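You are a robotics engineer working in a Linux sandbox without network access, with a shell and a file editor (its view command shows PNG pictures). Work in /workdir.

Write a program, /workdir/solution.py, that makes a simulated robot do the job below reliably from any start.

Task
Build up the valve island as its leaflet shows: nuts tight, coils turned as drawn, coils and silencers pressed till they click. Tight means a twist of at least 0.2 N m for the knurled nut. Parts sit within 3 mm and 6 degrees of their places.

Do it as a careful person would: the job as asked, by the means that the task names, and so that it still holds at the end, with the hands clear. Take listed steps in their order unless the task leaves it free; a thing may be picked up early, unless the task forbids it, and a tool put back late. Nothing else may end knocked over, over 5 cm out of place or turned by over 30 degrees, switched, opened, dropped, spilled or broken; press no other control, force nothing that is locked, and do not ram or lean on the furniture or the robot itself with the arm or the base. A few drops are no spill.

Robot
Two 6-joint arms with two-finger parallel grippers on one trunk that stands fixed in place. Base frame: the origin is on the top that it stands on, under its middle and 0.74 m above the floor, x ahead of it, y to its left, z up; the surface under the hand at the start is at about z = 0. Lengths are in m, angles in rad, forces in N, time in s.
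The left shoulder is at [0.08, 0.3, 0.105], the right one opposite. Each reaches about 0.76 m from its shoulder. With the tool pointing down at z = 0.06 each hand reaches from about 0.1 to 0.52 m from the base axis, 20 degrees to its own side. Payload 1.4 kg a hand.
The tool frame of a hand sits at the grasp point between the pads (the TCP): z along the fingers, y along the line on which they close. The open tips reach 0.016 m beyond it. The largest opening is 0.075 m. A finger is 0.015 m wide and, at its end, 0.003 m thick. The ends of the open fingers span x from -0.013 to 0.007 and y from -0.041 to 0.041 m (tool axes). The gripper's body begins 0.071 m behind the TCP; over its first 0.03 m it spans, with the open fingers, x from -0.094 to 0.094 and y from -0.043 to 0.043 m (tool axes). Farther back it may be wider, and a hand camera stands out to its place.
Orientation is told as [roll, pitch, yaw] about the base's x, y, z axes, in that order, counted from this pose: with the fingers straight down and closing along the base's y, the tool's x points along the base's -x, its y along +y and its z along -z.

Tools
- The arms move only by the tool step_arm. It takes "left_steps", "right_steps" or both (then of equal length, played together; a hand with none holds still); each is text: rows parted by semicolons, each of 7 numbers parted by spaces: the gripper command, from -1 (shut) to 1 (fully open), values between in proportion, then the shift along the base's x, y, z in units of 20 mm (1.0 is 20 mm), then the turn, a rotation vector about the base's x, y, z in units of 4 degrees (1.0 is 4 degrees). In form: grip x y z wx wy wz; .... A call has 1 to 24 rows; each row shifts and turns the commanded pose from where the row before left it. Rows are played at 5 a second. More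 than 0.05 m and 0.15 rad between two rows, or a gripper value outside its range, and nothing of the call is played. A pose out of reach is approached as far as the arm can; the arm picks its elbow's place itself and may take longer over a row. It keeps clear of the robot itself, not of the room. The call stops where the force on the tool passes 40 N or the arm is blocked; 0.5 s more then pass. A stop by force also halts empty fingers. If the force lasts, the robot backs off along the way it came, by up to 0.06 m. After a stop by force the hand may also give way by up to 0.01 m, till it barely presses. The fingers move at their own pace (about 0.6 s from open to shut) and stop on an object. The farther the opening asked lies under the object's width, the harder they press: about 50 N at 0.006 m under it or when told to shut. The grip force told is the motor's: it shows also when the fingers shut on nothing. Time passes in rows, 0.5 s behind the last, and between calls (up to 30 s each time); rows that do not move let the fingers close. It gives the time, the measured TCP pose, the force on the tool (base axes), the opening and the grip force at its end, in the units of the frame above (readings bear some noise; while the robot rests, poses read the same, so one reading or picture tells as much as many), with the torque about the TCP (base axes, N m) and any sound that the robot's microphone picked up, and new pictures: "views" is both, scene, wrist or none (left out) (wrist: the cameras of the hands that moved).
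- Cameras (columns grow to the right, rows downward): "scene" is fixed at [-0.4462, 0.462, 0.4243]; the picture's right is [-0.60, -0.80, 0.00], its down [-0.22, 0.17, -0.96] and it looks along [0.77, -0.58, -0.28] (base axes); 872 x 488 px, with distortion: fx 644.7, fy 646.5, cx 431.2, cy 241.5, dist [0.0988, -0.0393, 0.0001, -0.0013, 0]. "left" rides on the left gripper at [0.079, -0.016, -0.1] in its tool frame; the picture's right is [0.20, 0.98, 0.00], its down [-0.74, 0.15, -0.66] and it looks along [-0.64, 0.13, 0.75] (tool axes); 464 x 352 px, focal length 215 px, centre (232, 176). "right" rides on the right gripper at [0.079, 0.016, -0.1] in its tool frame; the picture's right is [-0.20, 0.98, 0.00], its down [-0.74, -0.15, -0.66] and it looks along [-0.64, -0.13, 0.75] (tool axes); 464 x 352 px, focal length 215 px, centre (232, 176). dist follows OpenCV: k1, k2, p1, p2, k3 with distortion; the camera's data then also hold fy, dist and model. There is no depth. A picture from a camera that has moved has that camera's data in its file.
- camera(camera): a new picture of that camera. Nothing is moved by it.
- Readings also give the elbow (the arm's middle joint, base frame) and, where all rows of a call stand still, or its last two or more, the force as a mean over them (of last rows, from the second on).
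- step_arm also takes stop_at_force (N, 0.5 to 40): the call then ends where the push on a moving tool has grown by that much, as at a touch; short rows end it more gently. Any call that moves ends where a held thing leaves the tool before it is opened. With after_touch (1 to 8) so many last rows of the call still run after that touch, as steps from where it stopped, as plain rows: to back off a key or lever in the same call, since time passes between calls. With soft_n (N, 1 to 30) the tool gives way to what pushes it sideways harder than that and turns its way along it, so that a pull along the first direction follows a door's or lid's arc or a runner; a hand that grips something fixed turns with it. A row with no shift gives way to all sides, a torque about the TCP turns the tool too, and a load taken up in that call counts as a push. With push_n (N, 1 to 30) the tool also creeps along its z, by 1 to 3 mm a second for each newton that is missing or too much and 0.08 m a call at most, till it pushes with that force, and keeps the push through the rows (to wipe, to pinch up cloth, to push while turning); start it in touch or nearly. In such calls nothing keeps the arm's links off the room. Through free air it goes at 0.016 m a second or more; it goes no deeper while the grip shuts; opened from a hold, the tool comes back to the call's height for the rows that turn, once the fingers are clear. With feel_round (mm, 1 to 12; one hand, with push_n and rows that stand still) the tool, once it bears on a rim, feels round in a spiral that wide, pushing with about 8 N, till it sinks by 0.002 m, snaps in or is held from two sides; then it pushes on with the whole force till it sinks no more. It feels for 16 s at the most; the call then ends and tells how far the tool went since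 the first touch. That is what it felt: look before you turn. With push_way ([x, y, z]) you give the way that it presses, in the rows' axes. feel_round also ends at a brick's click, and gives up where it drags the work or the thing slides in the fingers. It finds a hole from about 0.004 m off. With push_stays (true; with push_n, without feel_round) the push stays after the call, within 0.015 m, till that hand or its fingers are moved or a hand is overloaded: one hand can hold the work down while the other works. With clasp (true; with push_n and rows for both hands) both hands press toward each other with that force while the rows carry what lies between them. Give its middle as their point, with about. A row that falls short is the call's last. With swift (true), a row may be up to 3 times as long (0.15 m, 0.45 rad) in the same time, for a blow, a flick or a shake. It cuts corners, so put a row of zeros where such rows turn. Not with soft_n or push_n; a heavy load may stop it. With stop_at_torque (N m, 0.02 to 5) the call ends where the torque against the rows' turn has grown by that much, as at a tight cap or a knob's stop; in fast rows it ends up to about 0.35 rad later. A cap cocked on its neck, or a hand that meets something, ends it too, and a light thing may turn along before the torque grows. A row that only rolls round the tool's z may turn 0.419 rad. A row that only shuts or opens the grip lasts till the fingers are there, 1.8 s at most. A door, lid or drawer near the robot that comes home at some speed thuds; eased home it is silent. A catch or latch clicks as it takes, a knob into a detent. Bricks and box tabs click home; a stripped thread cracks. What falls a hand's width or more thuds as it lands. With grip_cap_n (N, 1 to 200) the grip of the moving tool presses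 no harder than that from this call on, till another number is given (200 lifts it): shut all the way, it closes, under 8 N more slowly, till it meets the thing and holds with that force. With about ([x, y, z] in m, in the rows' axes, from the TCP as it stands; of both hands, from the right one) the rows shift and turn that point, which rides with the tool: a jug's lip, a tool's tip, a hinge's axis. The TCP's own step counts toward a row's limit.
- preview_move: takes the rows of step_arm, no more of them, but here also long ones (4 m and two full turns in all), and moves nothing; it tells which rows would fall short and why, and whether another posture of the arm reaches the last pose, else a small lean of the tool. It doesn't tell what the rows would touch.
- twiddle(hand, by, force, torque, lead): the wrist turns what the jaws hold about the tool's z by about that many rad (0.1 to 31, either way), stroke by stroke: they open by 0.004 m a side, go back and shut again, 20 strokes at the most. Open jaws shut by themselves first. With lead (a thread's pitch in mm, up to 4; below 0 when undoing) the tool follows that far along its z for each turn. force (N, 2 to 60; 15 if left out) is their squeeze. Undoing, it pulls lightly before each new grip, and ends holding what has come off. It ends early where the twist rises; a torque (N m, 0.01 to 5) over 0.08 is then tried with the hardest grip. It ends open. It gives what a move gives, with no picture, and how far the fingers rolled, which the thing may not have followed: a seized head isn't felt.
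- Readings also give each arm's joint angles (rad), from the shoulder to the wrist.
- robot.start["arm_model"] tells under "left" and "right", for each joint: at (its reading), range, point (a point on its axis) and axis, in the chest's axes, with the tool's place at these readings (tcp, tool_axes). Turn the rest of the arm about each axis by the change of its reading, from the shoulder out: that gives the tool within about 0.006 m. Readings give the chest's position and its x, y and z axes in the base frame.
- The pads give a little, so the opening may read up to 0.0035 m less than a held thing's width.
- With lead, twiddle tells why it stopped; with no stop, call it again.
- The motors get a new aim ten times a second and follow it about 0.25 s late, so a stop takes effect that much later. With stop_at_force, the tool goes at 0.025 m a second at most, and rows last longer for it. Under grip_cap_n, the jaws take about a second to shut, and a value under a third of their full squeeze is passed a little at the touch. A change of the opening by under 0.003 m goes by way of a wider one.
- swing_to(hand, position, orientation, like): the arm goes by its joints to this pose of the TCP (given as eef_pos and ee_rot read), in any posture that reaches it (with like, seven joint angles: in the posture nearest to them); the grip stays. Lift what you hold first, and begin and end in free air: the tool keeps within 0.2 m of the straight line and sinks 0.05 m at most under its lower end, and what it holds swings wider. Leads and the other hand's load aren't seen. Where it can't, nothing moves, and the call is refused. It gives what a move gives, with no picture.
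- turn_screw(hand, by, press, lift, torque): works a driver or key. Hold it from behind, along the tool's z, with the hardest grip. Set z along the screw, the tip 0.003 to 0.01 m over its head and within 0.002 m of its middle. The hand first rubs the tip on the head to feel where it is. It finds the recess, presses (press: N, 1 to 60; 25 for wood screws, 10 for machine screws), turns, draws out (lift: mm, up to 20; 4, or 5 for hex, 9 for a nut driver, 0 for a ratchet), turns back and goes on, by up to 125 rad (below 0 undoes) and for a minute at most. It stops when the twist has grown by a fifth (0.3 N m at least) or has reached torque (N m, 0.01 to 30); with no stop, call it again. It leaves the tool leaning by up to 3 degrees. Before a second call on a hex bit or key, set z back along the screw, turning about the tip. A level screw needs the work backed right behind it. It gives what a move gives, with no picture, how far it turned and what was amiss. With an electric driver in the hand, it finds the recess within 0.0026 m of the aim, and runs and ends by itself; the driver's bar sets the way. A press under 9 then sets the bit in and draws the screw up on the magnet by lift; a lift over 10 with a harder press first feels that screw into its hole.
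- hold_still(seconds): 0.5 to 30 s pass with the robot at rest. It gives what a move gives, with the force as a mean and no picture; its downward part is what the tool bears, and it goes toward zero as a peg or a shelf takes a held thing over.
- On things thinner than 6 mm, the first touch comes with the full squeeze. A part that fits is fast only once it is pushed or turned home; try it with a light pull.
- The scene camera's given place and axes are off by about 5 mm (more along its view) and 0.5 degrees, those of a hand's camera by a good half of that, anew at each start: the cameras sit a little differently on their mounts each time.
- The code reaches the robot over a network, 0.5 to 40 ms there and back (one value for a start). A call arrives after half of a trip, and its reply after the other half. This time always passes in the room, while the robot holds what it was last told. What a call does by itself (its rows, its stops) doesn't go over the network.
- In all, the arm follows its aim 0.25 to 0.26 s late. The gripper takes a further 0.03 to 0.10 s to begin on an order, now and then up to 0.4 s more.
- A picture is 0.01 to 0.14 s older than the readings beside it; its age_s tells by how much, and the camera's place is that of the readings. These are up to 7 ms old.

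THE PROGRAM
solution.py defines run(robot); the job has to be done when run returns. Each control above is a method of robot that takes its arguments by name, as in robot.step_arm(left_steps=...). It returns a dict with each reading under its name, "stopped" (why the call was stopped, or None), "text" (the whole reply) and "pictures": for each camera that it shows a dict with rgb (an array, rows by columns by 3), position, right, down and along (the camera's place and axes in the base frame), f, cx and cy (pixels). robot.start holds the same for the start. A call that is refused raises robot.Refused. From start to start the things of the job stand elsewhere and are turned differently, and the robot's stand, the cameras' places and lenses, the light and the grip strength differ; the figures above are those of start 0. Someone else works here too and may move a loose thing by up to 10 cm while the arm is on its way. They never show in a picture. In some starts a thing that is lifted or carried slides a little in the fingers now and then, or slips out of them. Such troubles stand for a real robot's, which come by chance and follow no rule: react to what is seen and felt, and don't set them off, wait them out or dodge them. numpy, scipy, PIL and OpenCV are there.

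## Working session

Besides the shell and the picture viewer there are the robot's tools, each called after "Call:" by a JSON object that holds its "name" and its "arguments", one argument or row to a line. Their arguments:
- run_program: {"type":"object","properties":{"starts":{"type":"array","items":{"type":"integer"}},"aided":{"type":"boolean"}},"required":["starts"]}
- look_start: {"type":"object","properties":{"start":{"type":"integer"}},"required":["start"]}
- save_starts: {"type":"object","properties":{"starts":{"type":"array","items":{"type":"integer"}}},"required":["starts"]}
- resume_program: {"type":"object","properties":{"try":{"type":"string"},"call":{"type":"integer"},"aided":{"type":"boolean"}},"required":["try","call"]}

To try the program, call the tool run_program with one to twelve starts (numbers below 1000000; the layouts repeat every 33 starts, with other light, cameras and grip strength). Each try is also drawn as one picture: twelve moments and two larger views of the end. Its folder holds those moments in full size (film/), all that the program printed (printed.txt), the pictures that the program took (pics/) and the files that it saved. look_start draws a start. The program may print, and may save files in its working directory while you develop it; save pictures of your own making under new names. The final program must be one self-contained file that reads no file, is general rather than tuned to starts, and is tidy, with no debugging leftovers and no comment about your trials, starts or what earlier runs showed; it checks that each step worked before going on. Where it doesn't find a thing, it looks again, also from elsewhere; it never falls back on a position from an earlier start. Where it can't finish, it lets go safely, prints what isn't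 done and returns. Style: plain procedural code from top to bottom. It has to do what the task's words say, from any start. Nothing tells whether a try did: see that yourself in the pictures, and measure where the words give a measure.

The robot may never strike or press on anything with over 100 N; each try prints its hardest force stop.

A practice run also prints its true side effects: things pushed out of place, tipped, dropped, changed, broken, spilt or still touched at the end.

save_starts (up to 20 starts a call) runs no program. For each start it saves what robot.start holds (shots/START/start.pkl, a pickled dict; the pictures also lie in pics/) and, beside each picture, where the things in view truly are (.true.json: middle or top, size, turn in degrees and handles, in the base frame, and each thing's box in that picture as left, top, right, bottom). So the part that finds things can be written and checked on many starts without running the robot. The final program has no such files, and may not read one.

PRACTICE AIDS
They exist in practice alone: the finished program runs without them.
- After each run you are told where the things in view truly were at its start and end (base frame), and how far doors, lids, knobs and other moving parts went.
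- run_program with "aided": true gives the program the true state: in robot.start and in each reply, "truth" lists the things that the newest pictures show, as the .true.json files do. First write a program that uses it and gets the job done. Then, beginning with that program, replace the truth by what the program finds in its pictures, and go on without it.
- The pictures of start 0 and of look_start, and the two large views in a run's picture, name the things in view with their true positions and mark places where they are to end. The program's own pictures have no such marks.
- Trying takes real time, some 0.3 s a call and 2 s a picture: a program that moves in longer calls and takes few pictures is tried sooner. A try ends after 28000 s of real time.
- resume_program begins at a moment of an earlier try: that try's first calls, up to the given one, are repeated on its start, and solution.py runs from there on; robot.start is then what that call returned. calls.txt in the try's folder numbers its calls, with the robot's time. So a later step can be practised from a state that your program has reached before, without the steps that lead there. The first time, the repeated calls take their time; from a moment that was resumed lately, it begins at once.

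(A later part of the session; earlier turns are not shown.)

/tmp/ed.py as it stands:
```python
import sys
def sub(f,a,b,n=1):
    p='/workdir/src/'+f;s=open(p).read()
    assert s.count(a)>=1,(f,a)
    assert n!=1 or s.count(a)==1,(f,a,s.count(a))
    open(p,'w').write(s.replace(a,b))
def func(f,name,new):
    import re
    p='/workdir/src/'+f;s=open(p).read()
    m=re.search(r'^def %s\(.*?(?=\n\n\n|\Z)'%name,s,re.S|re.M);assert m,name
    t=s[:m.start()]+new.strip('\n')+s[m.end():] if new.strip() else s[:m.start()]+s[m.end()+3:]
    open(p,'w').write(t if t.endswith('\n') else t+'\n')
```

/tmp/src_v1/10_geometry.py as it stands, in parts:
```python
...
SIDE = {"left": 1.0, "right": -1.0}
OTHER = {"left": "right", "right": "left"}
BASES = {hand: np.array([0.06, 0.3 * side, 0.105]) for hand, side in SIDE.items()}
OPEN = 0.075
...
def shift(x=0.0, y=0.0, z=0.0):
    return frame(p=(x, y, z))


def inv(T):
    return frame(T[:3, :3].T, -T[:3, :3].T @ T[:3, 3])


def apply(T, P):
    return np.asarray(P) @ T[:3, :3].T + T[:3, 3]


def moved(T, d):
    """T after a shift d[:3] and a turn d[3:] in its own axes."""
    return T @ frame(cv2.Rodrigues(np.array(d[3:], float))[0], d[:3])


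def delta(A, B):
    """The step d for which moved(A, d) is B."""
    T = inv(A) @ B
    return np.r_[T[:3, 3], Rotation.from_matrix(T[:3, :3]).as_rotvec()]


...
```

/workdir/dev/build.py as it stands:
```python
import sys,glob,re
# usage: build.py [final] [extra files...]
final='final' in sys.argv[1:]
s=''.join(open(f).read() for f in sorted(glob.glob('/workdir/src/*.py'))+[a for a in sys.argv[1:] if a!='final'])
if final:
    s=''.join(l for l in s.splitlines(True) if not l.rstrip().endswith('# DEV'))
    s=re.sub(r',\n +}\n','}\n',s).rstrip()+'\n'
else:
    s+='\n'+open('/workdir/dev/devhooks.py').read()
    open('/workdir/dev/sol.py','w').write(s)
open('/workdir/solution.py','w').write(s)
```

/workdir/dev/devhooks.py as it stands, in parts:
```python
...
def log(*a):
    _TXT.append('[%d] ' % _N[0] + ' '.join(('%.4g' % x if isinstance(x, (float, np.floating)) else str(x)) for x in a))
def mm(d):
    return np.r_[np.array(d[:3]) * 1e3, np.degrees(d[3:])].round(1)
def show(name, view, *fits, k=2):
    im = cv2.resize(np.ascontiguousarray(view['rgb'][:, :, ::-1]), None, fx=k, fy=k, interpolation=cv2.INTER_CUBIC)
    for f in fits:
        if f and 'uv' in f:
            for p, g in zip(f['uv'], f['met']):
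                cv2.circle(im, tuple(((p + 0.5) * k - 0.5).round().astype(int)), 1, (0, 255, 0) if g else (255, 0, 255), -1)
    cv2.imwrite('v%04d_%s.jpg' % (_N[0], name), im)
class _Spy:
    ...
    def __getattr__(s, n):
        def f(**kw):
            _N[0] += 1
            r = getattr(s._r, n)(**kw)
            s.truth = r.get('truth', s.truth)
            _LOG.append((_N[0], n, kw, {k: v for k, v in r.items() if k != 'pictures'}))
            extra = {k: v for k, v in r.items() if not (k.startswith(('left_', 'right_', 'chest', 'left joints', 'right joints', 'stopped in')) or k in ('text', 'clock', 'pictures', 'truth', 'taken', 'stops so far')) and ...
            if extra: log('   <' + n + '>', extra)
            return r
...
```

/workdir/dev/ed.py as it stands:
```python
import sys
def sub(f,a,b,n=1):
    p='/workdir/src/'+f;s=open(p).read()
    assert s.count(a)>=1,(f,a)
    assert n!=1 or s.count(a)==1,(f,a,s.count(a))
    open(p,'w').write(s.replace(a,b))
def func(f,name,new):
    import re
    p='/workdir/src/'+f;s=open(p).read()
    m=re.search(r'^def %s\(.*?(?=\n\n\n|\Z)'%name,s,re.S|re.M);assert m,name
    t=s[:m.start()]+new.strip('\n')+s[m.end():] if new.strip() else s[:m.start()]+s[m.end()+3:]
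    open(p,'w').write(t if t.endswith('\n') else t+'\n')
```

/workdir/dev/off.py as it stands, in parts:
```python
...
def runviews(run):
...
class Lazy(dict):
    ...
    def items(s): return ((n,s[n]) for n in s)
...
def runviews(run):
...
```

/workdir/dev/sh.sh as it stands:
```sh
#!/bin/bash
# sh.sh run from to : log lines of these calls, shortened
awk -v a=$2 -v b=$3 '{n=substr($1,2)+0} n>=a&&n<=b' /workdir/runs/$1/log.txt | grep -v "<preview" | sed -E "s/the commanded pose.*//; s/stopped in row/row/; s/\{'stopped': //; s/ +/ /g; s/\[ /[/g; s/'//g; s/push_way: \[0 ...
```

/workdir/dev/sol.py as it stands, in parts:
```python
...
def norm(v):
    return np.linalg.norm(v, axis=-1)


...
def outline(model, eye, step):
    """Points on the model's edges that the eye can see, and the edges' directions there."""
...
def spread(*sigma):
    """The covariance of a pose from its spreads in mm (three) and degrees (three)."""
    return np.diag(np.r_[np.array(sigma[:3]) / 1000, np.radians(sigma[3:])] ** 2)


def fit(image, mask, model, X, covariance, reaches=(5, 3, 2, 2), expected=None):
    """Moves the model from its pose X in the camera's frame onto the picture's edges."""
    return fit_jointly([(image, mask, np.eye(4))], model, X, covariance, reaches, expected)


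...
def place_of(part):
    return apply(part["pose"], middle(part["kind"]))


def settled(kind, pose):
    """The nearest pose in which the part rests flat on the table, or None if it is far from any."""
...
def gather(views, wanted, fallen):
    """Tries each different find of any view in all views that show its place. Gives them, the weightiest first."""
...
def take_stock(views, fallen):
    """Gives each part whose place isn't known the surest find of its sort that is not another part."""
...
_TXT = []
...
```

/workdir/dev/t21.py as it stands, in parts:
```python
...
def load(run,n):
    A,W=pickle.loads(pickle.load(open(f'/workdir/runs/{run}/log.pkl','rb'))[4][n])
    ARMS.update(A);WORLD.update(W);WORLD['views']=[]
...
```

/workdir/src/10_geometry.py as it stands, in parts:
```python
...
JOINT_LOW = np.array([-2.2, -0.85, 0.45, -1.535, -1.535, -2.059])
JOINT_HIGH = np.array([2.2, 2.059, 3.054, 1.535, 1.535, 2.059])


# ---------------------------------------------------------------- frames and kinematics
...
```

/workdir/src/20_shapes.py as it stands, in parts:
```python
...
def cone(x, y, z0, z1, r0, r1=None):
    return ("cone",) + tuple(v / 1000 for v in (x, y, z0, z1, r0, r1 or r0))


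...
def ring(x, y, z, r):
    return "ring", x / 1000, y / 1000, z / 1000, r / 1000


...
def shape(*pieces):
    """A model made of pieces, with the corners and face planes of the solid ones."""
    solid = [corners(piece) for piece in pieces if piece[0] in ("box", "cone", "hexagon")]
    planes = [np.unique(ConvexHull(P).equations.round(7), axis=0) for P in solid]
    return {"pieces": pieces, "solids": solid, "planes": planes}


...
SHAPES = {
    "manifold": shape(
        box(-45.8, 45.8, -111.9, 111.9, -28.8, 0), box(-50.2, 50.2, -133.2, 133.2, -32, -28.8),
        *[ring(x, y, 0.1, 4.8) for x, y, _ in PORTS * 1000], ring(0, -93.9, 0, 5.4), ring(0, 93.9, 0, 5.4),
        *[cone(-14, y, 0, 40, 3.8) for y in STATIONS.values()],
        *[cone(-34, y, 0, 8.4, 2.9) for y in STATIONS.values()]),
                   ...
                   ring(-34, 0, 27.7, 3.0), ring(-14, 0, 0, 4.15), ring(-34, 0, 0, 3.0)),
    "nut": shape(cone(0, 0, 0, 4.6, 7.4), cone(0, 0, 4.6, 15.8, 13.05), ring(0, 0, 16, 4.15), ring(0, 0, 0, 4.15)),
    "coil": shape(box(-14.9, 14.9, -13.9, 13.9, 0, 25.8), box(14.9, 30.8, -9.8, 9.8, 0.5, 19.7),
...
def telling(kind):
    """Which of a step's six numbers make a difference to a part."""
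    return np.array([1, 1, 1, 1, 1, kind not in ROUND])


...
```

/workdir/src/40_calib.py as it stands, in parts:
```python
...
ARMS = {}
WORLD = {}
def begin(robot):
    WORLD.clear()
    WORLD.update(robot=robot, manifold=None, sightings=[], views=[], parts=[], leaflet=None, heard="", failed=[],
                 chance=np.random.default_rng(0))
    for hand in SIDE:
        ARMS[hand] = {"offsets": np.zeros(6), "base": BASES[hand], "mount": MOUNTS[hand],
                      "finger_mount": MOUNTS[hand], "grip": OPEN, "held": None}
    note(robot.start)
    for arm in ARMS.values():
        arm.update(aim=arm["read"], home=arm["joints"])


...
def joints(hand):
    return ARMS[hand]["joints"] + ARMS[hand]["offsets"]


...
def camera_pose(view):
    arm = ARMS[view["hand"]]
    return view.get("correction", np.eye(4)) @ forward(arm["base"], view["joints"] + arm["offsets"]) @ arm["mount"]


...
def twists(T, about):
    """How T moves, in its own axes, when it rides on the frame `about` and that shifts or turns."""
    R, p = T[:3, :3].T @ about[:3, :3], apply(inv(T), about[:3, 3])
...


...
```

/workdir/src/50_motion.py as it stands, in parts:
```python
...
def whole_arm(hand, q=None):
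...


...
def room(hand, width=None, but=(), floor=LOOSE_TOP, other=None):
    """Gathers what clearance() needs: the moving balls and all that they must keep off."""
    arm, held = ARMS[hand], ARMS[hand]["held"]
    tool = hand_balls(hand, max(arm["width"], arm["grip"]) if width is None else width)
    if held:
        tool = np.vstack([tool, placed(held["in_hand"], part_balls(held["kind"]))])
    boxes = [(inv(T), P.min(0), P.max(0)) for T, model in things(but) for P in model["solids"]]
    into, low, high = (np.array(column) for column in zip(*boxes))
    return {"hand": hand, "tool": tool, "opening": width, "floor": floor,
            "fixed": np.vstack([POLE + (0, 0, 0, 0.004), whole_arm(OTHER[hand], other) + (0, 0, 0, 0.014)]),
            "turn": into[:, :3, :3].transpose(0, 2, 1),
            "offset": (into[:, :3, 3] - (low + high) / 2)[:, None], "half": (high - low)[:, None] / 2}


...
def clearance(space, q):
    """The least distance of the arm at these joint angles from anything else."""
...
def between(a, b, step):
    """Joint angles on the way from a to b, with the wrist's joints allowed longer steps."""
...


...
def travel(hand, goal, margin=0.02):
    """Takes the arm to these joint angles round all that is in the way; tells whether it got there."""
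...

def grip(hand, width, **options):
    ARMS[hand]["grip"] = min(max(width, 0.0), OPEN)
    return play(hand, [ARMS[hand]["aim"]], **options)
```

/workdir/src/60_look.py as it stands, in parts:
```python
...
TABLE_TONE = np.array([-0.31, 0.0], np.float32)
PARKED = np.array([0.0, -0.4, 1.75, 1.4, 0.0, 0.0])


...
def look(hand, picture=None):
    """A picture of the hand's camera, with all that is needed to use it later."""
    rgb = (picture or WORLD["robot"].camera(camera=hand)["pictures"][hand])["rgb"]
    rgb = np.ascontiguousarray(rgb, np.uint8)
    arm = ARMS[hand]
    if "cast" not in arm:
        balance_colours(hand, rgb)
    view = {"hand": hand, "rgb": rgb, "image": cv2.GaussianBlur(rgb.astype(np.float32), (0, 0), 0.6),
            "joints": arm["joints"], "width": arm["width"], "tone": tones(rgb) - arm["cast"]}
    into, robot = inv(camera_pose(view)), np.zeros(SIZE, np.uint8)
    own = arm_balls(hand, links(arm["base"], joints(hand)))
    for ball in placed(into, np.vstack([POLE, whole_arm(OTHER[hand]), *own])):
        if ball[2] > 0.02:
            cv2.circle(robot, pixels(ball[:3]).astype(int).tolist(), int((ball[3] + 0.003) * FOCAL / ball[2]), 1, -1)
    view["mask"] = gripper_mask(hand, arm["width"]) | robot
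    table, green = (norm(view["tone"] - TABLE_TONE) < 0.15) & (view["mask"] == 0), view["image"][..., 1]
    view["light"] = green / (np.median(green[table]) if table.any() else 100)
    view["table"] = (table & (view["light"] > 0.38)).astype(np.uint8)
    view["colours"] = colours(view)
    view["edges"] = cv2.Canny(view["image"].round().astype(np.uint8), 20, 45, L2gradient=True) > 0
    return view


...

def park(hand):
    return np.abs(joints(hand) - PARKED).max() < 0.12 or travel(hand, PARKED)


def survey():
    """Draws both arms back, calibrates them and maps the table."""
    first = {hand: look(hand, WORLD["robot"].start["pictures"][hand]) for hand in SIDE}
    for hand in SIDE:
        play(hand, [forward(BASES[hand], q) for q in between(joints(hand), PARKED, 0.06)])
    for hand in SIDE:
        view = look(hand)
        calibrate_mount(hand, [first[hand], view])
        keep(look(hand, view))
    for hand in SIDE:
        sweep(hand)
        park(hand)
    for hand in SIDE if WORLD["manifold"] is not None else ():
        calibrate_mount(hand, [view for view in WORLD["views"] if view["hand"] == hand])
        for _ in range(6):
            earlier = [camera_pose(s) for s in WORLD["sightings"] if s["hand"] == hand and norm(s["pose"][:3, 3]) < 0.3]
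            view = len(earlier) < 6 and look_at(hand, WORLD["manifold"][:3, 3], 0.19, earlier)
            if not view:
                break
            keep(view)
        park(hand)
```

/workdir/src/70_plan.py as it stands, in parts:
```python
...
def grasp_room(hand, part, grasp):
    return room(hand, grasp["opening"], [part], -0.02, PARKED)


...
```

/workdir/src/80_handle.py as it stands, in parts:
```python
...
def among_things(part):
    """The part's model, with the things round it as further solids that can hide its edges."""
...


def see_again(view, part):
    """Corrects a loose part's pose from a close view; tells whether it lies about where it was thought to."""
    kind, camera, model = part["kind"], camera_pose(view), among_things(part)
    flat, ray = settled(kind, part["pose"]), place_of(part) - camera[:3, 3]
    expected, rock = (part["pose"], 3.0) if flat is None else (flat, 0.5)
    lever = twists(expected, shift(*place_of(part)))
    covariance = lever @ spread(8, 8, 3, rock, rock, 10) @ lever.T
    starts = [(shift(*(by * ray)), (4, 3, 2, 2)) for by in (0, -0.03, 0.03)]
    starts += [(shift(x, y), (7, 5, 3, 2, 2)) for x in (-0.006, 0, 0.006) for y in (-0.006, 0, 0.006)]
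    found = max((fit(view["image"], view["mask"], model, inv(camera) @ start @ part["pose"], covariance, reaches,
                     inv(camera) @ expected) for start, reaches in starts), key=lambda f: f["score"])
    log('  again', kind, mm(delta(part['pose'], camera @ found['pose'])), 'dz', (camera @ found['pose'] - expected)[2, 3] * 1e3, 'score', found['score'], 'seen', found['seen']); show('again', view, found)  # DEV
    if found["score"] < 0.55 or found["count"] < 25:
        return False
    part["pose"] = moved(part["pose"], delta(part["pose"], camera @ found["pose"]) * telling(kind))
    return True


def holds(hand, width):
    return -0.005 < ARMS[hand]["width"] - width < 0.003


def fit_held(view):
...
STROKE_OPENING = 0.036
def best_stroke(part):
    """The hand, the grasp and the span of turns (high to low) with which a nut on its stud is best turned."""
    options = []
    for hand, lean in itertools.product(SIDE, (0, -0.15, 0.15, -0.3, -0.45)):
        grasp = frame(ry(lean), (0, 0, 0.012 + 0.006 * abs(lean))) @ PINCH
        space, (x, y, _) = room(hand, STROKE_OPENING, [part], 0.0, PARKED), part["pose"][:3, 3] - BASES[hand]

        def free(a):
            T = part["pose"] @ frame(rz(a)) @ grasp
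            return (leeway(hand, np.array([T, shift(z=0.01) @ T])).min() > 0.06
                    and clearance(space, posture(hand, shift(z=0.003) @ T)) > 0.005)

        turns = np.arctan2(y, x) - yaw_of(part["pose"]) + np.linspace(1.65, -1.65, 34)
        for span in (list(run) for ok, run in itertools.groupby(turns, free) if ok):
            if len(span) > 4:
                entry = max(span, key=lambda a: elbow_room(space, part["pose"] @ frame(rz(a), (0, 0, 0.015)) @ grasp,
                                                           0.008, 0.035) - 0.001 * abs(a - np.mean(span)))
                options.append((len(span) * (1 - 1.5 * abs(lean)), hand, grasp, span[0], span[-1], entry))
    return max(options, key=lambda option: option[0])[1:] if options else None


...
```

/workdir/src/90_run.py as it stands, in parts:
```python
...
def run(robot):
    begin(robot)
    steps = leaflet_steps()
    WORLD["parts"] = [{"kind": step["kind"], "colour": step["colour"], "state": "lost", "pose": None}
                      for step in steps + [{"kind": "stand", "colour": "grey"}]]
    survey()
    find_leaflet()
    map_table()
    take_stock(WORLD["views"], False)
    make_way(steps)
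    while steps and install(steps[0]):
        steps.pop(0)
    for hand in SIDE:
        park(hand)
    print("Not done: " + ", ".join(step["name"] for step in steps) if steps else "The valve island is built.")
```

```bash
cd /workdir/dev; cat > /tmp/e.py <<'E'
from ed import *
sub('20_shapes.py','''"nut": shape(cone(0, 0, 0, 4.6, 7.4), cone(0, 0, 4.6, 15.8, 13.05), ring(0, 0, 16, 4.15), ring(0, 0, 0, 4.15)),''',
'''"nut": shape(cone(0, 0, 0, 4.6, 7.4), cone(0, 0, 4.6, 16, 13.05, 12.6), ring(0, 0, 16, 4.05), ring(0, 0, 0, 4.05)),''')
sub('50_motion.py','whole_arm(OTHER[hand], other) + (0, 0, 0, 0.014)','whole_arm(OTHER[hand], other) + (0, 0, 0, 0.022)')
sub('50_motion.py','''    arm = ARMS[hand]
    if abs(arm["grip"] - opening) > 0.001:''','''    arm = ARMS[hand]
    park(OTHER[hand])
    if abs(arm["grip"] - opening) > 0.001 and not arm["held"]:''')
sub('60_look.py','PARKED = np.array([0.0, -0.4, 1.75, 1.4, 0.0, 0.0])\n','')
sub('10_geometry.py','JOINT_HIGH = np.array([2.2, 2.059, 3.054, 1.535, 1.535, 2.059])\n','JOINT_HIGH = np.array([2.2, 2.059, 3.054, 1.535, 1.535, 2.059])\nDRAWN_BACK = np.array([0.0, -0.4, 1.75, 1.4, 0.0, 0.0])\n')
func('60_look.py','park','')
sub('50_motion.py','''def grip(hand, width''','''def park(hand):
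    return np.abs(joints(hand) - ARMS[hand]["parked"]).max() < 0.12 or travel(hand, ARMS[hand]["parked"])


def choose_parking(hand):
    """From now on the arm waits swung outward, as far as there is room for that."""
    space = room(hand)
    postures = [DRAWN_BACK + (SIDE[hand] * turn, 0, 0, 0, 0, 0) for turn in (0.2, 0.4, 0.6, 0.8)]
    for q in itertools.takewhile(lambda q: clearance(space, q) > 0.04, postures):
        ARMS[hand]["parked"] = q


def grip(hand, width''')
sub('60_look.py','between(joints(hand), PARKED, 0.06)','between(joints(hand), DRAWN_BACK, 0.06)')
sub('40_calib.py','"grip": OPEN, "held": None}','"grip": OPEN, "held": None, "parked": DRAWN_BACK}')
sub('70_plan.py','room(hand, grasp["opening"], [part], -0.02, PARKED)','room(hand, grasp["opening"], [part], -0.02, ARMS[OTHER[hand]]["parked"])')
sub('80_handle.py','''        space, (x, y, _) = room(hand, STROKE_OPENING, [part], 0.0, PARKED), part["pose"][:3, 3] - BASES[hand]
''','''        space, (x, y, _) = grasp_room(hand, part, {"opening": STROKE_OPENING}), part["pose"][:3, 3] - BASES[hand]
''')
sub('90_run.py','''    take_stock(WORLD["views"], False)
''','''    take_stock(WORLD["views"], False)
    for hand in SIDE:
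        choose_parking(hand)
''')
func('80_handle.py','see_again','''
def see_again(view, part):
    """Corrects a loose part's pose from a close view; false if it is seen not to lie about where it should."""
    kind, camera, model = part["kind"], camera_pose(view), among_things(part)
    eye = apply(inv(part["pose"]), camera[:3, 3])
    if len(outline(model, eye, 0.002)[0]) < 0.5 * len(outline(SHAPES[kind], eye, 0.002)[0]):
        log('  again hidden')  # DEV
        return True
    flat, ray = settled(kind, part["pose"]), place_of(part) - camera[:3, 3]
    expected, rock = (part["pose"], 3.0) if flat is None else (flat, 0.5)
    lever = twists(expected, shift(*place_of(part)))
    covariance = lever @ spread(8, 8, 3, rock, rock, 10) @ lever.T
    starts = [(shift(*(by * ray)), (4, 3, 2, 2)) for by in (0, -0.03, 0.03)]
    starts += [(shift(x, y), (7, 5, 3, 2, 2)) for x in (-0.006, 0, 0.006) for y in (-0.006, 0, 0.006)]
    found = max((fit(view["image"], view["mask"], model, inv(camera) @ start @ part["pose"], covariance, reaches,
                     inv(camera) @ expected) for start, reaches in starts), key=lambda f: f["count"] / (f["points"] + 10))
    log('  again', kind, mm(delta(part['pose'], camera @ found['pose'])), 'dz', (camera @ found['pose'] - expected)[2, 3] * 1e3, 'score', found['score'], 'seen', found['seen']); show('again', view, found)  # DEV
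    if found["score"] < 0.45 or found["count"] < 20:
        return False
    part["pose"] = moved(part["pose"], delta(part["pose"], camera @ found["pose"]) * telling(kind))
    return True
''')
E
PYTHONPATH=. python3 /tmp/e.py; grep -n PARKED ../src/*.py; cd ..; grep -n "SLID" runs/01[4-9]*/log.txt | cut -c1-60 | head -20
sed -i "s/if extra: log('   <' + n + '>', extra)/if extra and n != 'preview_move': log('   <' + n + '>', extra)/" dev/devhooks.py
```

```text
runs/014_start0/log.txt:824:[702]   SLID
runs/014_start1/log.txt:533:[468]   SLID
runs/014_start1/log.txt:896:[750]   SLID
runs/014_start2/log.txt:326:[311]   SLID
runs/014_start2/log.txt:550:[499]   SLID
runs/014_start2/log.txt:1011:[865]   SLID
runs/014_start2/log.txt:1155:[981]   SLID
runs/014_start3/log.txt:1045:[857]   SLID
runs/014_start3/log.txt:1054:[861]   SLID
runs/018_start7/log.txt:196:[188]   SLID
runs/018_start7/log.txt:332:[296]   SLID
runs/018_start7/log.txt:449:[384]   SLID
runs/018_start7/log.txt:746:[600]   SLID
runs/018_start8/log.txt:218:[203]   SLID
runs/018_start8/log.txt:822:[685]   SLID
runs/018_start8/log.txt:882:[714]   SLID
runs/018_start8/log.txt:949:[765]   SLID
runs/018_start8/log.txt:986:[784]   SLID
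runs/018_start8/log.txt:1100:[849]   SLID
runs/018_start8/log.txt:1179:[887]   SLID
```

```bash
cd /workdir; grep -h -A1 "SLID" runs/01[4-9]*/log.txt | grep held | sed -E 's/ +/ /g' | cut -c1-70 | head -40; W=130 dev/sh.sh 018_start8 760 800 | grep -vE "island|play" | head -50
```

```text
[702] held [-3.3 0.4 4.2 -0.1 -3.3 -0. ] 0.7553 71
[468] held [0.4 0. 0.1 0. 2.5 0. ] 0.9683 61
[750] held [ 2.5 0.3 -3. 0.2 0.6 -0. ] 0.7959 39
[311] held [-3.4 0.1 3.8 0. 0.6 0. ] 0.9265 63
[499] held [-2.9 0.2 3.9 0. 3.3 -0. ] 0.9565 66
[865] held [ 3.7 0.4 -4.1 -0.6 -0.3 -0. ] 0.8163 40
[981] held [ 0.4 -0.3 -10.6 1.5 7.6 -0.4] 0.6901 98
[857] held [ 2.4 0.2 -3.1 -0.2 -0. -0. ] 0.7692 40
[861] held [ 2. 0.2 -2.7 0.3 1.4 0. ] 0.7547 40
[188] held [ 0.1 -0.1 1.1 0.1 3.4 -0. ] 0.9206 58
[296] held [-4.2 0.3 4.6 -0. -0.2 0. ] 0.8485 56
[384] held [-4.6 -0.1 7.7 0. 5.6 -0. ] 0.913 63
[600] held [ 1.7 -0.1 -2.1 0.1 4.6 -0. ] 0.8393 47
[203] held [ 1.7 -0.2 -1.7 0.1 1.9 0. ] 0.9091 60
[685] held [-3.1 0.1 4.7 0. 4.8 -0. ] 0.7681 53
[714] held [-0.7 0. 1. -0. 1.8 -0. ] 0.8592 61
[765] held [-3.3 0.3 4.4 -0. 1.4 0. ] 0.8382 57
[784] held [-3.5 -0.4 4.9 -0. 2.6 -0. ] 0.7246 50
[849] held [-2. 0.1 3.5 0. 4.1 0. ] 0.9412 64
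[887] held [-0.8 -0.3 2.3 0. 4.6 0. ] 0.9359 73
[929] held [-3.4 0.1 5. -0. 3.8 0. ] 0.8841 61
[995] held [-1.7 0.3 5.3 -0. 3. -0. ] 0.8971 61
[1012] held [-2.1 -0.5 3.2 -0. 0.8 -0. ] 0.7246 50
[1025] held [-2.8 -0.5 4. 0. -0.7 -0. ] 0.7647 52
[1027] held [-0.2 -0.1 1.3 0. 6.5 0. ] 0.831 59
[1055] held [-3.1 -0.7 6. -0. 5.1 -0. ] 0.9872 77
[1073] held [-0.7 0.4 2.3 0. 3.2 -0. ] 0.8806 59
[1082] held [-2.5 -0.5 4. -0. 0.2 -0. ] 0.7794 53
[1095] held [-3. -0.5 4.6 0. 2.4 -0. ] 0.7941 54
[1139] held [-3.8 0.2 5.3 -0. 2.8 0. ] 0.8553 65
[1211] held [-1.8 0.2 3.5 -0. 5.4 -0. ] 0.9706 66
[1250] held [-1.9 -0.5 2.9 -0.1 1.9 -0. ] 0.9412 64
[1265] held [-2.8 -0.5 3.6 -0. -2.1 -0. ] 0.8788 58
[1283] held [-3.5 -0.1 5.2 -0. 2.1 0. ] 0.8916 74
[1319] held [-1.5 -0.2 2.2 0.1 3.9 -0. ] 0.8966 78
[1334] held [ 0.3 -0.2 4.4 0. 3.1 0. ] 0.8636 76
[354] held [ 1.6 0. -1.6 -0. 4.5 -0. ] 0.9545 63
[596] held [ 0.6 -0.1 -0.6 -0. 1.4 0. ] 0.8939 59
[215] held [-2.7 -0.1 4.4 -0. 4.4 -0. ] 0.8833 53
[245] held [ 2.5 -0.2 -2.5 0. 3.9 -0. ] 0.8852 54
[765] SLID
[765] held [-3.3 0.3 4.4 -0. 1.4 0. ] 0.8382 57
[767] held [0.1 -0.1 0.2 0. 1.4 0. ] 0.7647 52
[767] error [-0.7 0.2 20.9 -0.3 1.5 0. ] lag [-0.1 -0.2 -0.2 0.1 -0.1 -0. ]
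[769] held [-0.1 0.1 0. -0. -0.4 -0. ] 0.8382 57
[769] error [-0.7 1. 16.4 -0.3 -0.5 0. ] lag [0.4 -0.3 -0.8 0.2 -0.1 0. ]
[771] held [0. -0. 0. 0. 0.1 0. ] 0.8676 59
[771] error [-0.7 1. 16.3 -0.1 0.2 0. ] lag [0.8 -0.6 -1.7 0.2 -0.1 -0. ]
[773] held [0.1 0. 0.1 -0. 0.1 -0. ] 0.8676 59
[773] error [-0.8 1. 16.4 0.3 0.1 -0. ] lag [1.2 -0.9 -2.6 0. -0.2 0.1]
[775] held [0. -0. -0.1 -0. 0.1 0. ] 0.8971 61
[775] error [-0.9 0.9 16.3 0.3 -0.2 -0. ] lag [1.7 -1.2 -3.8 -0.1 -0.1 0.3]
[776] lowered 5.041 
[777] held [-0. 0. 0. 0. 0. -0.] 0.8235 56
[777] STALL [-1. 0.9 16.2 -0.1 -0.2 -0.2] [3.18 0.8 -4.83]
[780] held [-0. 0.1 0.7 -0. -1.8 0. ] 0.7015 47
[782] held [-0. -0. -0.1 0. 0. -0. ] 0.697 46
[782] error [0.1 0.2 20.9 -0. -0.1 -0. ] lag [0.1 -0.1 -0.3 -0. -0. 0.2]
[784] SLID
[784] held [-3.5 -0.4 4.9 -0. 2.6 -0. ] 0.7246 50
[784] error [-4.4 -1.3 21. 0.1 2.9 -0. ] lag [-0.1 0.1 -0.9 -0. -0.1 0.3]
[786] held [0.1 -0.5 -0.1 0. 0.4 0. ] 0.9559 65
[786] error [-3.2 -1.6 16.9 -0.3 1.3 0. ] lag [1.1 0.6 -2.1 0. -0.4 0.3]
[788] held [-0. -0. -0. -0. -0. 0.] 0.9265 63
[788] error [-3.3 -1.5 16.9 -0.6 0.5 0. ] lag [2.4 1.1 -3.5 0.2 -0.8 0.3]
[790] held [0. 0. -0. -0. 0.1 -0. ] 0.8971 61
[790] error [-3.4 -1.4 16.9 -0.6 0.6 0. ] lag [3.6 1.1 -5. 0.4 -1. 0.1]
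[791] <step_arm> "row 4 (left hand): the force on the tool changed by as much as was asked; 
[791] lowered 10 
[792] held [-0. -0. 0. 0. -0. -0.] 0.9559 65
[792] STALL [-3.5 -1.4 17. -0.8 0.1 0.1] [3.76 0.95 -5.75]
[795] held [0. 0.2 -0. -0. -0.3 -0. ] 0.7794 53
[797] held [-0.1 -0.1 0.1 0. 0.5 0. ] 0.8824 60
[797] error [-1.4 1. 20.3 -0.1 0.7 0. ] lag [0.6 -0.7 -0.1 0. 0. -0.1]
[799] held [0. -0.1 -0. 0. -0.2 0. ] 0.9412 64
[799] error [-0.4 1.3 17.2 -0. -0.3 0. ] lag [0.8 -1. -1.2 0.1 0. -0.1]
```

```bash
cd /workdir/dev; python3 build.py; cat > t31.py <<'E'
from off import *
import sys,time
np.set_printoptions(precision=1,suppress=True,linewidth=200)
for run in sys.argv[1:]:
    st,V=runviews(run);S=pickle.load(open(f'/workdir/runs/{run}/log.pkl','rb'))[4];n0=min(S)
    A,W=pickle.loads(S[n0]);ARMS.update(A);WORLD.update(W)
    views=[V[n] for n in V if n<=n0]
    T={tuple(t['centre']):t for v in views for t in v['truth']}
    for p in WORLD['parts']: p.update(state='lost',pose=None)
    del sol._TXT[:];t0=time.time();take_stock(views,False)
    w=[(float(l.split()[-2]),float(l.split()[-1])) for l in sol._TXT]
    err=[min(norm((place_of(p)-c)[:2]) for c,t in T.items() if t['name'].endswith(p['kind']))*1e3 if p['state']=='loose' else 999 for p in WORLD['parts']]
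    print(run,len(views),np.array(err),'min w/sure',np.min(w,0).round(2).tolist(),'t%.0f'%(time.time()-t0),flush=True)
E
(OMP_NUM_THREADS=1 timeout 550 python3 t31.py 019_start4 019_start5 019_start10 014_start0 014_start1 014_start9 > /tmp/a.txt 2>&1 &  OMP_NUM_THREADS=1 timeout 550 python3 t31.py 019_start11 019_start12 019_start13 018_start8 018_start15 014_start3 > /tmp/b.txt 2>&1; wait); cat /tmp/a.txt /tmp/b.txt | tail -30
```

```text
019_start4 41 [  2.5   1.5   1.8   1.    4.1   1.3   6.8   3.6   3.4   2.4 999.    2. ] min w/sure [6.83, 0.89] t10
019_start5 41 [1.7 0.8 3.9 6.1 7.6 4.  3.9 6.7 8.2 1.7 7.5 3.3] min w/sure [9.59, 0.85] t10
019_start10 40 [4.7 3.3 6.3 3.1 4.5 6.7 2.7 2.4 3.8 2.  6.3 1.5] min w/sure [9.5, 0.86] t9
014_start0 41 [2.5 1.6 3.1 1.4 6.  3.9 3.8 4.3 6.1 5.7 2.1 3.4] min w/sure [4.23, 0.89] t12
014_start1 41 [7.4 3.9 4.8 3.1 7.3 2.4 2.5 5.6 3.5 3.9 7.9 2.8] min w/sure [5.69, 0.86] t14
014_start9 41 [4.9 1.7 2.7 2.2 3.1 2.1 1.  3.2 4.7 1.1 3.2 2.9] min w/sure [8.98, 0.84] t9
019_start11 42 [ 2.2  2.   3.6  3.5  3.5 10.8  2.4  0.7  4.2  1.4  1.6  0.8] min w/sure [2.92, 0.77] t9
019_start12 41 [1.4 6.4 2.7 1.2 2.5 3.  3.9 2.  3.  1.1 7.  0.7] min w/sure [4.9, 0.84] t9
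019_start13 39 [5.2 1.1 2.5 4.7 4.7 6.9 3.8 3.  7.1 4.6 1.2 2.3] min w/sure [3.39, 0.86] t9
018_start8 40 [6.1 3.8 3.9 5.3 1.3 6.9 3.5 2.6 3.9 3.3 0.4 2.7] min w/sure [3.34, 0.67] t11
018_start15 42 [1.3 0.6 3.8 2.  3.8 4.4 3.8 4.5 4.7 4.8 2.2 2.5] min w/sure [6.33, 0.9] t12
014_start3 39 [2.6 0.8 0.4 6.2 5.9 3.4 0.8 6.2 6.9 1.3 1.8 1.3] min w/sure [2.76, 0.8] t10
```

```bash
cd /workdir/dev; grep FOUND ../runs/019_start4/log.txt | head -12 | grep -E "silencer|stand"; cat > t32.py <<'E'
from off import *
np.set_printoptions(precision=1,suppress=True,linewidth=200)
run='019_start4'
st,V=runviews(run);S=pickle.load(open(f'/workdir/runs/{run}/log.pkl','rb'))[4];n0=min(S)
A,W=pickle.loads(S[n0]);ARMS.update(A);WORLD.update(W)
views=[V[n] for n in V if n<=n0]
print({tuple(t['centre']):t['name'] for v in views for t in v['truth'] if 'silen' in t['name']})
for p in WORLD['parts']: p.update(state='lost',pose=None)
for f in gather(views,WORLD['parts'][9:10],False)[:6]: print(place_of(f)*1e3,f['weight'],f['sure'])
E
OMP_NUM_THREADS=1 timeout 550 python3 t32.py
```

```text
[103] FOUND yellow silencer [399.68  21.52  21.42] tilt 0.07599 25.51 0.9342
[103] FOUND grey stand [366.95 154.38   9.72] tilt 0.1975 20.85 0.9219
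[313] FOUND yellow silencer [361.48  74.28   8.26] tilt 94.95 4.038 0.8734
{(0.396, 0.02, 0.022): 'silencer', (0.365, 0.155, 0.009): 'silencer stand', (0.084, 0.146, 0.009): 'silencer'}
[396.1  22.4  21.5] 21.63888747555199 0.925
```

```bash
cd /workdir/dev; cat > /tmp/e.py <<'E'
from ed import *
sub('90_run.py','''    take_stock(WORLD["views"], False)
''','''    for fallen in (False, True):
        take_stock(WORLD["views"], fallen)
''')
E
PYTHONPATH=. python3 /tmp/e.py; python3 build.py
```

```text
(no output)
```

Call:
{"name": "run_program", "arguments": {
  "starts": [4,5,6,8,10,11,12,13],
  "aided": true
}}

```text
start 4: the program ran to its end; ended at 815 s after 381 calls; force stops 0; side effects: none; picture: runs/020_start4/film.png
truly, at the start (base frame, m): blue valve middle [0.126, -0.082, 0.026], turned 99.0 degrees; yellow valve middle [0.258, 0.134, 0.026], turned -106.0 degrees; red valve middle [0.136, 0.164, 0.026], turned -29.0 degrees; knurled nut middle [0.353, -0.304, 0.008], turned -150.0 degrees; solenoid coil middle [0.4, -0.2, 0.013], turned -43.0 degrees; knurled nut middle [0.145, -0.314, 0.008], turned 57.0 degrees; solenoid coil middle [0.177, -0.192, 0.013], turned -14.0 degrees; knurled nut middle [0.219, -0.357, 0.008], turned -6.0 degrees; solenoid coil middle [0.355, -0.421, 0.013], turned -122.0 degrees; silencer middle [0.396, 0.02, 0.022], turned -162.0 degrees; silencer stand middle [0.365, 0.155, 0.009], turned -90.0 degrees; leaflet middle [0.559, -0.056, 0.133], turned -91.0 degrees; notebook middle [0.64, 0.4, 0.007], turned -82.0 degrees
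truly, at the end (base frame, m): blue valve middle [0.29, -0.021, 0.058], turned -91.0 degrees; yellow valve middle [0.29, -0.07, 0.058], turned -90.0 degrees; red valve middle [0.29, -0.121, 0.058], turned -91.0 degrees; knurled nut middle [0.276, -0.02, 0.068], turned -99.0 degrees; solenoid coil middle [0.4, -0.2, 0.013], turned -43.0 degrees; knurled nut middle [0.145, -0.314, 0.008], turned 57.0 degrees; solenoid coil middle [0.177, -0.192, 0.013], turned -14.0 degrees; knurled nut middle [0.276, -0.07, 0.068], turned 161.0 degrees; solenoid coil middle [0.355, -0.421, 0.013], turned -122.0 degrees; silencer middle [0.396, 0.02, 0.022], turned -162.0 degrees; silencer stand middle [0.365, 0.155, 0.009], turned -90.0 degrees; leaflet middle [0.559, -0.056, 0.133], turned -91.0 degrees
Not done: nut of the red valve, coil of the blue valve, coil of the yellow valve, coil of the red valve, left silencer, right silencer

start 5: the program ran to its end; ended at 1171 s after 626 calls; force stops 0; side effects: none; picture: runs/020_start5/film.png
truly, at the start (base frame, m): blue valve middle [0.299, 0.205, 0.026], turned -109.0 degrees; red valve middle [0.122, 0.089, 0.026], turned -61.0 degrees; knurled nut middle [0.187, -0.223, 0.008], turned 78.0 degrees; solenoid coil middle [0.24, -0.353, 0.013], turned -173.0 degrees; knurled nut middle [0.442, -0.287, 0.008], turned 107.0 degrees; solenoid coil middle [0.126, -0.11, 0.013], turned 13.0 degrees; knurled nut middle [0.353, -0.324, 0.008], turned 153.0 degrees; solenoid coil middle [0.269, -0.521, 0.013], turned 30.0 degrees; silencer middle [0.371, -0.031, 0.022], turned -173.0 degrees; silencer middle [0.186, -0.129, 0.022], turned -21.0 degrees; silencer stand middle [0.365, 0.105, 0.009],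 turned -90.0 degrees; notebook middle [0.64, 0.35, 0.007], turned -82.0 degrees; leaflet middle [0.604, -0.053, 0.133], turned -92.0 degrees
truly, at the end (base frame, m): blue valve middle [0.29, -0.07, 0.058], turned -89.0 degrees; yellow valve middle [0.29, -0.12, 0.058], turned -90.0 degrees; red valve middle [0.29, -0.17, 0.058], turned -90.0 degrees; knurled nut middle [0.276, -0.12, 0.068], turned -132.0 degrees; solenoid coil middle [0.326, -0.12, 0.073], turned -90.0 degrees; knurled nut middle [0.276, -0.17, 0.068], turned -36.0 degrees; solenoid coil middle [0.326, -0.069, 0.073], turned -90.0 degrees; knurled nut middle [0.276, -0.07, 0.068], turned 24.0 degrees; solenoid coil middle [0.326, -0.171, 0.073], turned -90.0 degrees; silencer middle [0.29, -0.214, 0.043], turned 147.0 degrees; silencer middle [0.29, -0.026, 0.043], turned 49.0 degrees; silencer stand middle [0.365, 0.105, 0.009], turned -90.0 degrees; leaflet middle [0.604, -0.053, 0.133], turned -92.0 degrees; notebook middle [0.64, 0.35, 0.007], turned -82.0 degrees
The valve island is built.

start 6: the program ran to its end; ended at 1301 s after 701 calls; force stops 0; side effects: none; picture: runs/020_start6/film.png
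truly, at the start (base frame, m): blue valve middle [0.557, 0.264, 0.026], turned 59.0 degrees; yellow valve middle [0.694, 0.212, 0.026], turned 63.0 degrees; red valve middle [0.385, 0.187, 0.026], turned -92.0 degrees; knurled nut middle [0.272, -0.036, 0.008], turned 67.0 degrees; solenoid coil middle [0.115, -0.009, 0.013], turned -41.0 degrees; knurled nut middle [0.473, 0.197, 0.008], turned -52.0 degrees; solenoid coil middle [0.26, 0.111, 0.013], turned -21.0 degrees; knurled nut middle [0.302, 0.176, 0.008], turned 160.0 degrees; solenoid coil middle [0.241, 0.041, 0.013], turned 142.0 degrees; silencer middle [0.574, -0.034, 0.022], turned -147.0 degrees; silencer middle [0.514, -0.066, 0.022], turned 125.0 degrees; leaflet middle [0.645, -0.267, 0.076], turned 168.0 degrees; silencer stand middle [0.655, -0.015, 0.009], turned 180.0 degrees
truly, at the end (base frame, m): blue valve middle [0.48, 0.06, 0.058], turned -180.0 degrees; yellow valve middle [0.43, 0.06, 0.058], turned 180.0 degrees; red valve middle [0.38, 0.06, 0.058], turned 180.0 degrees; knurled nut middle [0.43, 0.074, 0.068], turned 44.0 degrees; solenoid coil middle [0.43, 0.024, 0.073], turned 179.0 degrees; knurled nut middle [0.38, 0.074, 0.068], turned -83.0 degrees; solenoid coil middle [0.38, 0.024, 0.073], turned 180.0 degrees; knurled nut middle [0.48, 0.074, 0.068], turned 116.0 degrees; solenoid coil middle [0.48, 0.024, 0.073], turned 180.0 degrees; silencer middle [0.524, 0.06, 0.043], turned 124.0 degrees; silencer middle [0.336, 0.06, 0.043], turned 175.0 degrees; leaflet middle [0.647, -0.273, 0.076], turned 170.0 degrees
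The valve island is built.

start 8: the program ran to its end; ended at 1628 s after 1080 calls; force stops 0; side effects: none; picture: runs/020_start8/film.png
truly, at the start (base frame, m): blue valve middle [0.158, 0.617, 0.026], turned 59.0 degrees; yellow valve middle [0.282, 0.649, 0.026], turned 160.0 degrees; red valve middle [0.139, 0.531, 0.026], turned -102.0 degrees; knurled nut middle [0.244, -0.041, 0.008], turned -102.0 degrees; solenoid coil middle [0.114, 0.184, 0.013], turned 136.0 degrees; knurled nut middle [0.244, -0.092, 0.008], turned -64.0 degrees; solenoid coil middle [0.178, -0.085, 0.013], turned -83.0 degrees; knurled nut middle [0.364, 0.3, 0.008], turned -144.0 degrees; solenoid coil middle [0.316, -0.035, 0.013], turned 130.0 degrees; silencer middle [0.123, 0.345, 0.022], turned -140.0 degrees; silencer middle [0.19, 0.388, 0.022], turned -92.0 degrees; leaflet middle [0.586, 0.319, 0.133], turned -103.0 degrees; silencer stand middle [0.365, 0.505, 0.009], turned -90.0 degrees
truly, at the end (base frame, m): blue valve middle [0.29, 0.33, 0.058], turned -90.0 degrees; yellow valve middle [0.29, 0.28, 0.058], turned -90.0 degrees; red valve middle [0.29, 0.23, 0.058], turned -90.0 degrees; knurled nut middle [0.276, 0.28, 0.068], turned -36.0 degrees; solenoid coil middle [0.326, 0.23, 0.073], turned -90.0 degrees; knurled nut middle [0.276, 0.23, 0.068], turned -123.0 degrees; solenoid coil middle [0.326, 0.33, 0.073], turned -91.0 degrees; knurled nut middle [0.276, 0.33, 0.068], turned -155.0 degrees; solenoid coil middle [0.326, 0.28, 0.073], turned -90.0 degrees; silencer middle [0.29, 0.186, 0.043], turned 11.0 degrees; silencer middle [0.29, 0.374, 0.043], turned -62.0 degrees; silencer stand middle [0.365, 0.505, 0.009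], turned -90.0 degrees; leaflet middle [0.586, 0.319, 0.133], turned -103.0 degrees
The valve island is built.

start 10: the program ran to its end; ended at 1217 s after 637 calls; force stops 0; side effects: none; picture: runs/020_start10/film.png
truly, at the start (base frame, m): blue valve middle [0.238, 0.099, 0.026], turned 111.0 degrees; yellow valve middle [0.319, 0.24, 0.026], turned 159.0 degrees; red valve middle [0.419, -0.032, 0.026], turned 151.0 degrees; knurled nut middle [0.174, -0.161, 0.008], turned 78.0 degrees; solenoid coil middle [0.406, -0.242, 0.013], turned 79.0 degrees; knurled nut middle [0.41, -0.333, 0.008], turned -59.0 degrees; solenoid coil middle [0.103, -0.467, 0.013], turned 165.0 degrees; knurled nut middle [0.158, -0.238, 0.008], turned 111.0 degrees; solenoid coil middle [0.201, -0.435, 0.013], turned 145.0 degrees; silencer middle [0.411, -0.126, 0.022], turned 172.0 degrees; silencer middle [0.191, 0.027, 0.022], turned 98.0 degrees; silencer stand middle [0.365, 0.105, 0.009], turned -90.0 degrees; notebook middle [0.64, 0.35, 0.007], turned -82.0 degrees; leaflet middle [0.616, -0.134, 0.133], turned -99.0 degrees
truly, at the end (base frame, m): blue valve middle [0.29, -0.07, 0.058], turned -90.0 degrees; yellow valve middle [0.29, -0.12, 0.058], turned -90.0 degrees; red valve middle [0.29, -0.171, 0.058], turned -91.0 degrees; knurled nut middle [0.276, -0.07, 0.068], turned 128.0 degrees; solenoid coil middle [0.326, -0.171, 0.073], turned -90.0 degrees; knurled nut middle [0.276, -0.12, 0.068], turned 159.0 degrees; solenoid coil middle [0.326, -0.12, 0.073], turned -90.0 degrees; knurled nut middle [0.276, -0.17, 0.068], turned 69.0 degrees; solenoid coil middle [0.326, -0.07, 0.073], turned -89.0 degrees; silencer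 middle [0.29, -0.214, 0.043], turned -148.0 degrees; silencer middle [0.29, -0.026, 0.043], turned -91.0 degrees; silencer stand middle [0.365, 0.105, 0.009], turned -90.0 degrees; leaflet middle [0.616, -0.134, 0.133], turned -99.0 degrees; notebook middle [0.64, 0.35, 0.007], turned -82.0 degrees
The valve island is built.

start 11: the program ran to its end; ended at 1249 s after 615 calls; force stops 0; side effects: none; picture: runs/020_start11/film.png
truly, at the start (base frame, m): blue valve middle [0.417, -0.053, 0.026], turned -142.0 degrees; yellow valve middle [0.266, 0.22, 0.026], turned -60.0 degrees; red valve middle [0.117, -0.031, 0.026], turned 48.0 degrees; knurled nut middle [0.396, -0.196, 0.008], turned 85.0 degrees; solenoid coil middle [0.299, -0.222, 0.013], turned 112.0 degrees; knurled nut middle [0.188, -0.398, 0.008], turned -76.0 degrees; solenoid coil middle [0.183, -0.177, 0.013], turned -84.0 degrees; knurled nut middle [0.427, -0.287, 0.008], turned -21.0 degrees; solenoid coil middle [0.47, -0.184, 0.013], turned -78.0 degrees; silencer middle [0.415, 0.125, 0.022], turned -7.0 degrees; silencer middle [0.303, 0.323, 0.022], turned -1.0 degrees; silencer stand middle [0.365, 0.205, 0.009], turned -90.0 degrees; leaflet middle [0.586, 0.094, 0.133], turned -87.0 degrees; notebook middle [0.64, 0.45, 0.007], turned -82.0 degrees
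truly, at the end (base frame, m): blue valve middle [0.29, 0.03, 0.058], turned -90.0 degrees; yellow valve middle [0.29, -0.02, 0.058], turned -90.0 degrees; red valve middle [0.29, -0.07, 0.058], turned -90.0 degrees; knurled nut middle [0.276, -0.02, 0.068], turned 115.0 degrees; solenoid coil middle [0.326, -0.071, 0.073], turned -90.0 degrees; knurled nut middle [0.276, 0.03, 0.068], turned 124.0 degrees; solenoid coil middle [0.326, 0.03, 0.073], turned -90.0 degrees; knurled nut middle [0.276, -0.07, 0.068], turned 6.0 degrees; solenoid coil middle [0.326, -0.02, 0.073], turned -90.0 degrees; silencer middle [0.29, -0.114, 0.043], turned 104.0 degrees; leaflet middle [0.586, 0.094, 0.133], turned -87.0 degrees
The valve island is built.

start 12: the program ran to its end; ended at 1128 s after 605 calls; force stops 0; side effects: none; picture: runs/020_start12/film.png
truly, at the start (base frame, m): blue valve middle [0.119, 0.585, 0.026], turned -168.0 degrees; yellow valve middle [0.312, 0.642, 0.026], turned 9.0 degrees; red valve middle [0.196, 0.487, 0.026], turned -153.0 degrees; knurled nut middle [0.199, 0.081, 0.008], turned 176.0 degrees; solenoid coil middle [0.311, 0.006, 0.013], turned 158.0 degrees; knurled nut middle [0.203, -0.079, 0.008], turned -29.0 degrees; solenoid coil middle [0.392, 0.12, 0.013], turned -111.0 degrees; knurled nut middle [0.412, 0.302, 0.008], turned 131.0 degrees; solenoid coil middle [0.392, -0.06, 0.013], turned -129.0 degrees; silencer middle [0.293, 0.498, 0.022], turned 121.0 degrees; silencer middle [0.191, 0.369, 0.022], turned -113.0 degrees; leaflet middle [0.603, 0.186, 0.133], turned -79.0 degrees; silencer stand middle [0.365, 0.505, 0.009], turned -90.0 degrees
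truly, at the end (base frame, m): blue valve middle [0.29, 0.33, 0.058], turned -90.0 degrees; yellow valve middle [0.29, 0.281, 0.058], turned -89.0 degrees; red valve middle [0.29, 0.23, 0.058], turned -90.0 degrees; knurled nut middle [0.276, 0.33, 0.068], turned -49.0 degrees; solenoid coil middle [0.326, 0.33, 0.073], turned -90.0 degrees; knurled nut middle [0.276, 0.23, 0.068], turned -104.0 degrees; solenoid coil middle [0.326, 0.281, 0.073], turned -90.0 degrees; knurled nut middle [0.276, 0.28, 0.068], turned -171.0 degrees; solenoid coil middle [0.326, 0.23, 0.073], turned -90.0 degrees; silencer middle [0.29, 0.374, 0.043], turned 11.0 degrees; silencer middle [0.29, 0.186, 0.043], turned 97.0 degrees; silencer stand middle [0.365, 0.505, 0.009], turned -90.0 degrees; leaflet middle [0.603, 0.186, 0.133], turned -79.0 degrees
The valve island is built.

start 13: the program ran to its end; ended at 1189 s after 679 calls; force stops 0; side effects: none; picture: runs/020_start13/film.png
truly, at the start (base frame, m): blue valve middle [0.501, 0.189, 0.026], turned 66.0 degrees; yellow valve middle [0.237, 0.223, 0.026], turned -83.0 degrees; red valve middle [0.232, 0.092, 0.026], turned 136.0 degrees; knurled nut middle [0.196, -0.182, 0.008], turned 101.0 degrees; solenoid coil middle [0.396, -0.142, 0.013], turned -73.0 degrees; solenoid coil middle [0.3, -0.56, 0.013], turned 2.0 degrees; knurled nut middle [0.137, -0.09, 0.008], turned -180.0 degrees; solenoid coil middle [0.332, -0.415, 0.013], turned 177.0 degrees; silencer middle [0.133, -0.166, 0.022], turned -162.0 degrees; silencer middle [0.446, -0.031, 0.022], turned 48.0 degrees; leaflet middle [0.594, -0.187, 0.133], turned -91.0 degrees; silencer stand middle [0.365, 0.105, 0.009],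 turned -90.0 degrees; notebook middle [0.64, 0.35, 0.007], turned -82.0 degrees
truly, at the end (base frame, m): blue valve middle [0.29, -0.07, 0.058], turned -90.0 degrees; yellow valve middle [0.29, -0.12, 0.058], turned -90.0 degrees; red valve middle [0.29, -0.17, 0.058], turned -90.0 degrees; knurled nut middle [0.276, -0.17, 0.068], turned -113.0 degrees; solenoid coil middle [0.326, -0.12, 0.073], turned -90.0 degrees; knurled nut middle [0.276, -0.12, 0.068], turned 97.0 degrees; solenoid coil middle [0.326, -0.17, 0.073], turned -90.0 degrees; knurled nut middle [0.276, -0.07, 0.068], turned -152.0 degrees; solenoid coil middle [0.326, -0.07, 0.073], turned -89.0 degrees; silencer middle [0.29, -0.214, 0.043], turned 68.0 degrees; silencer stand middle [0.365, 0.105, 0.009], turned -90.0 degrees; leaflet middle [0.594, -0.187, 0.133], turned -91.0 degrees; notebook middle [0.64, 0.35, 0.007], turned -82.0 degrees
The valve island is built.
```

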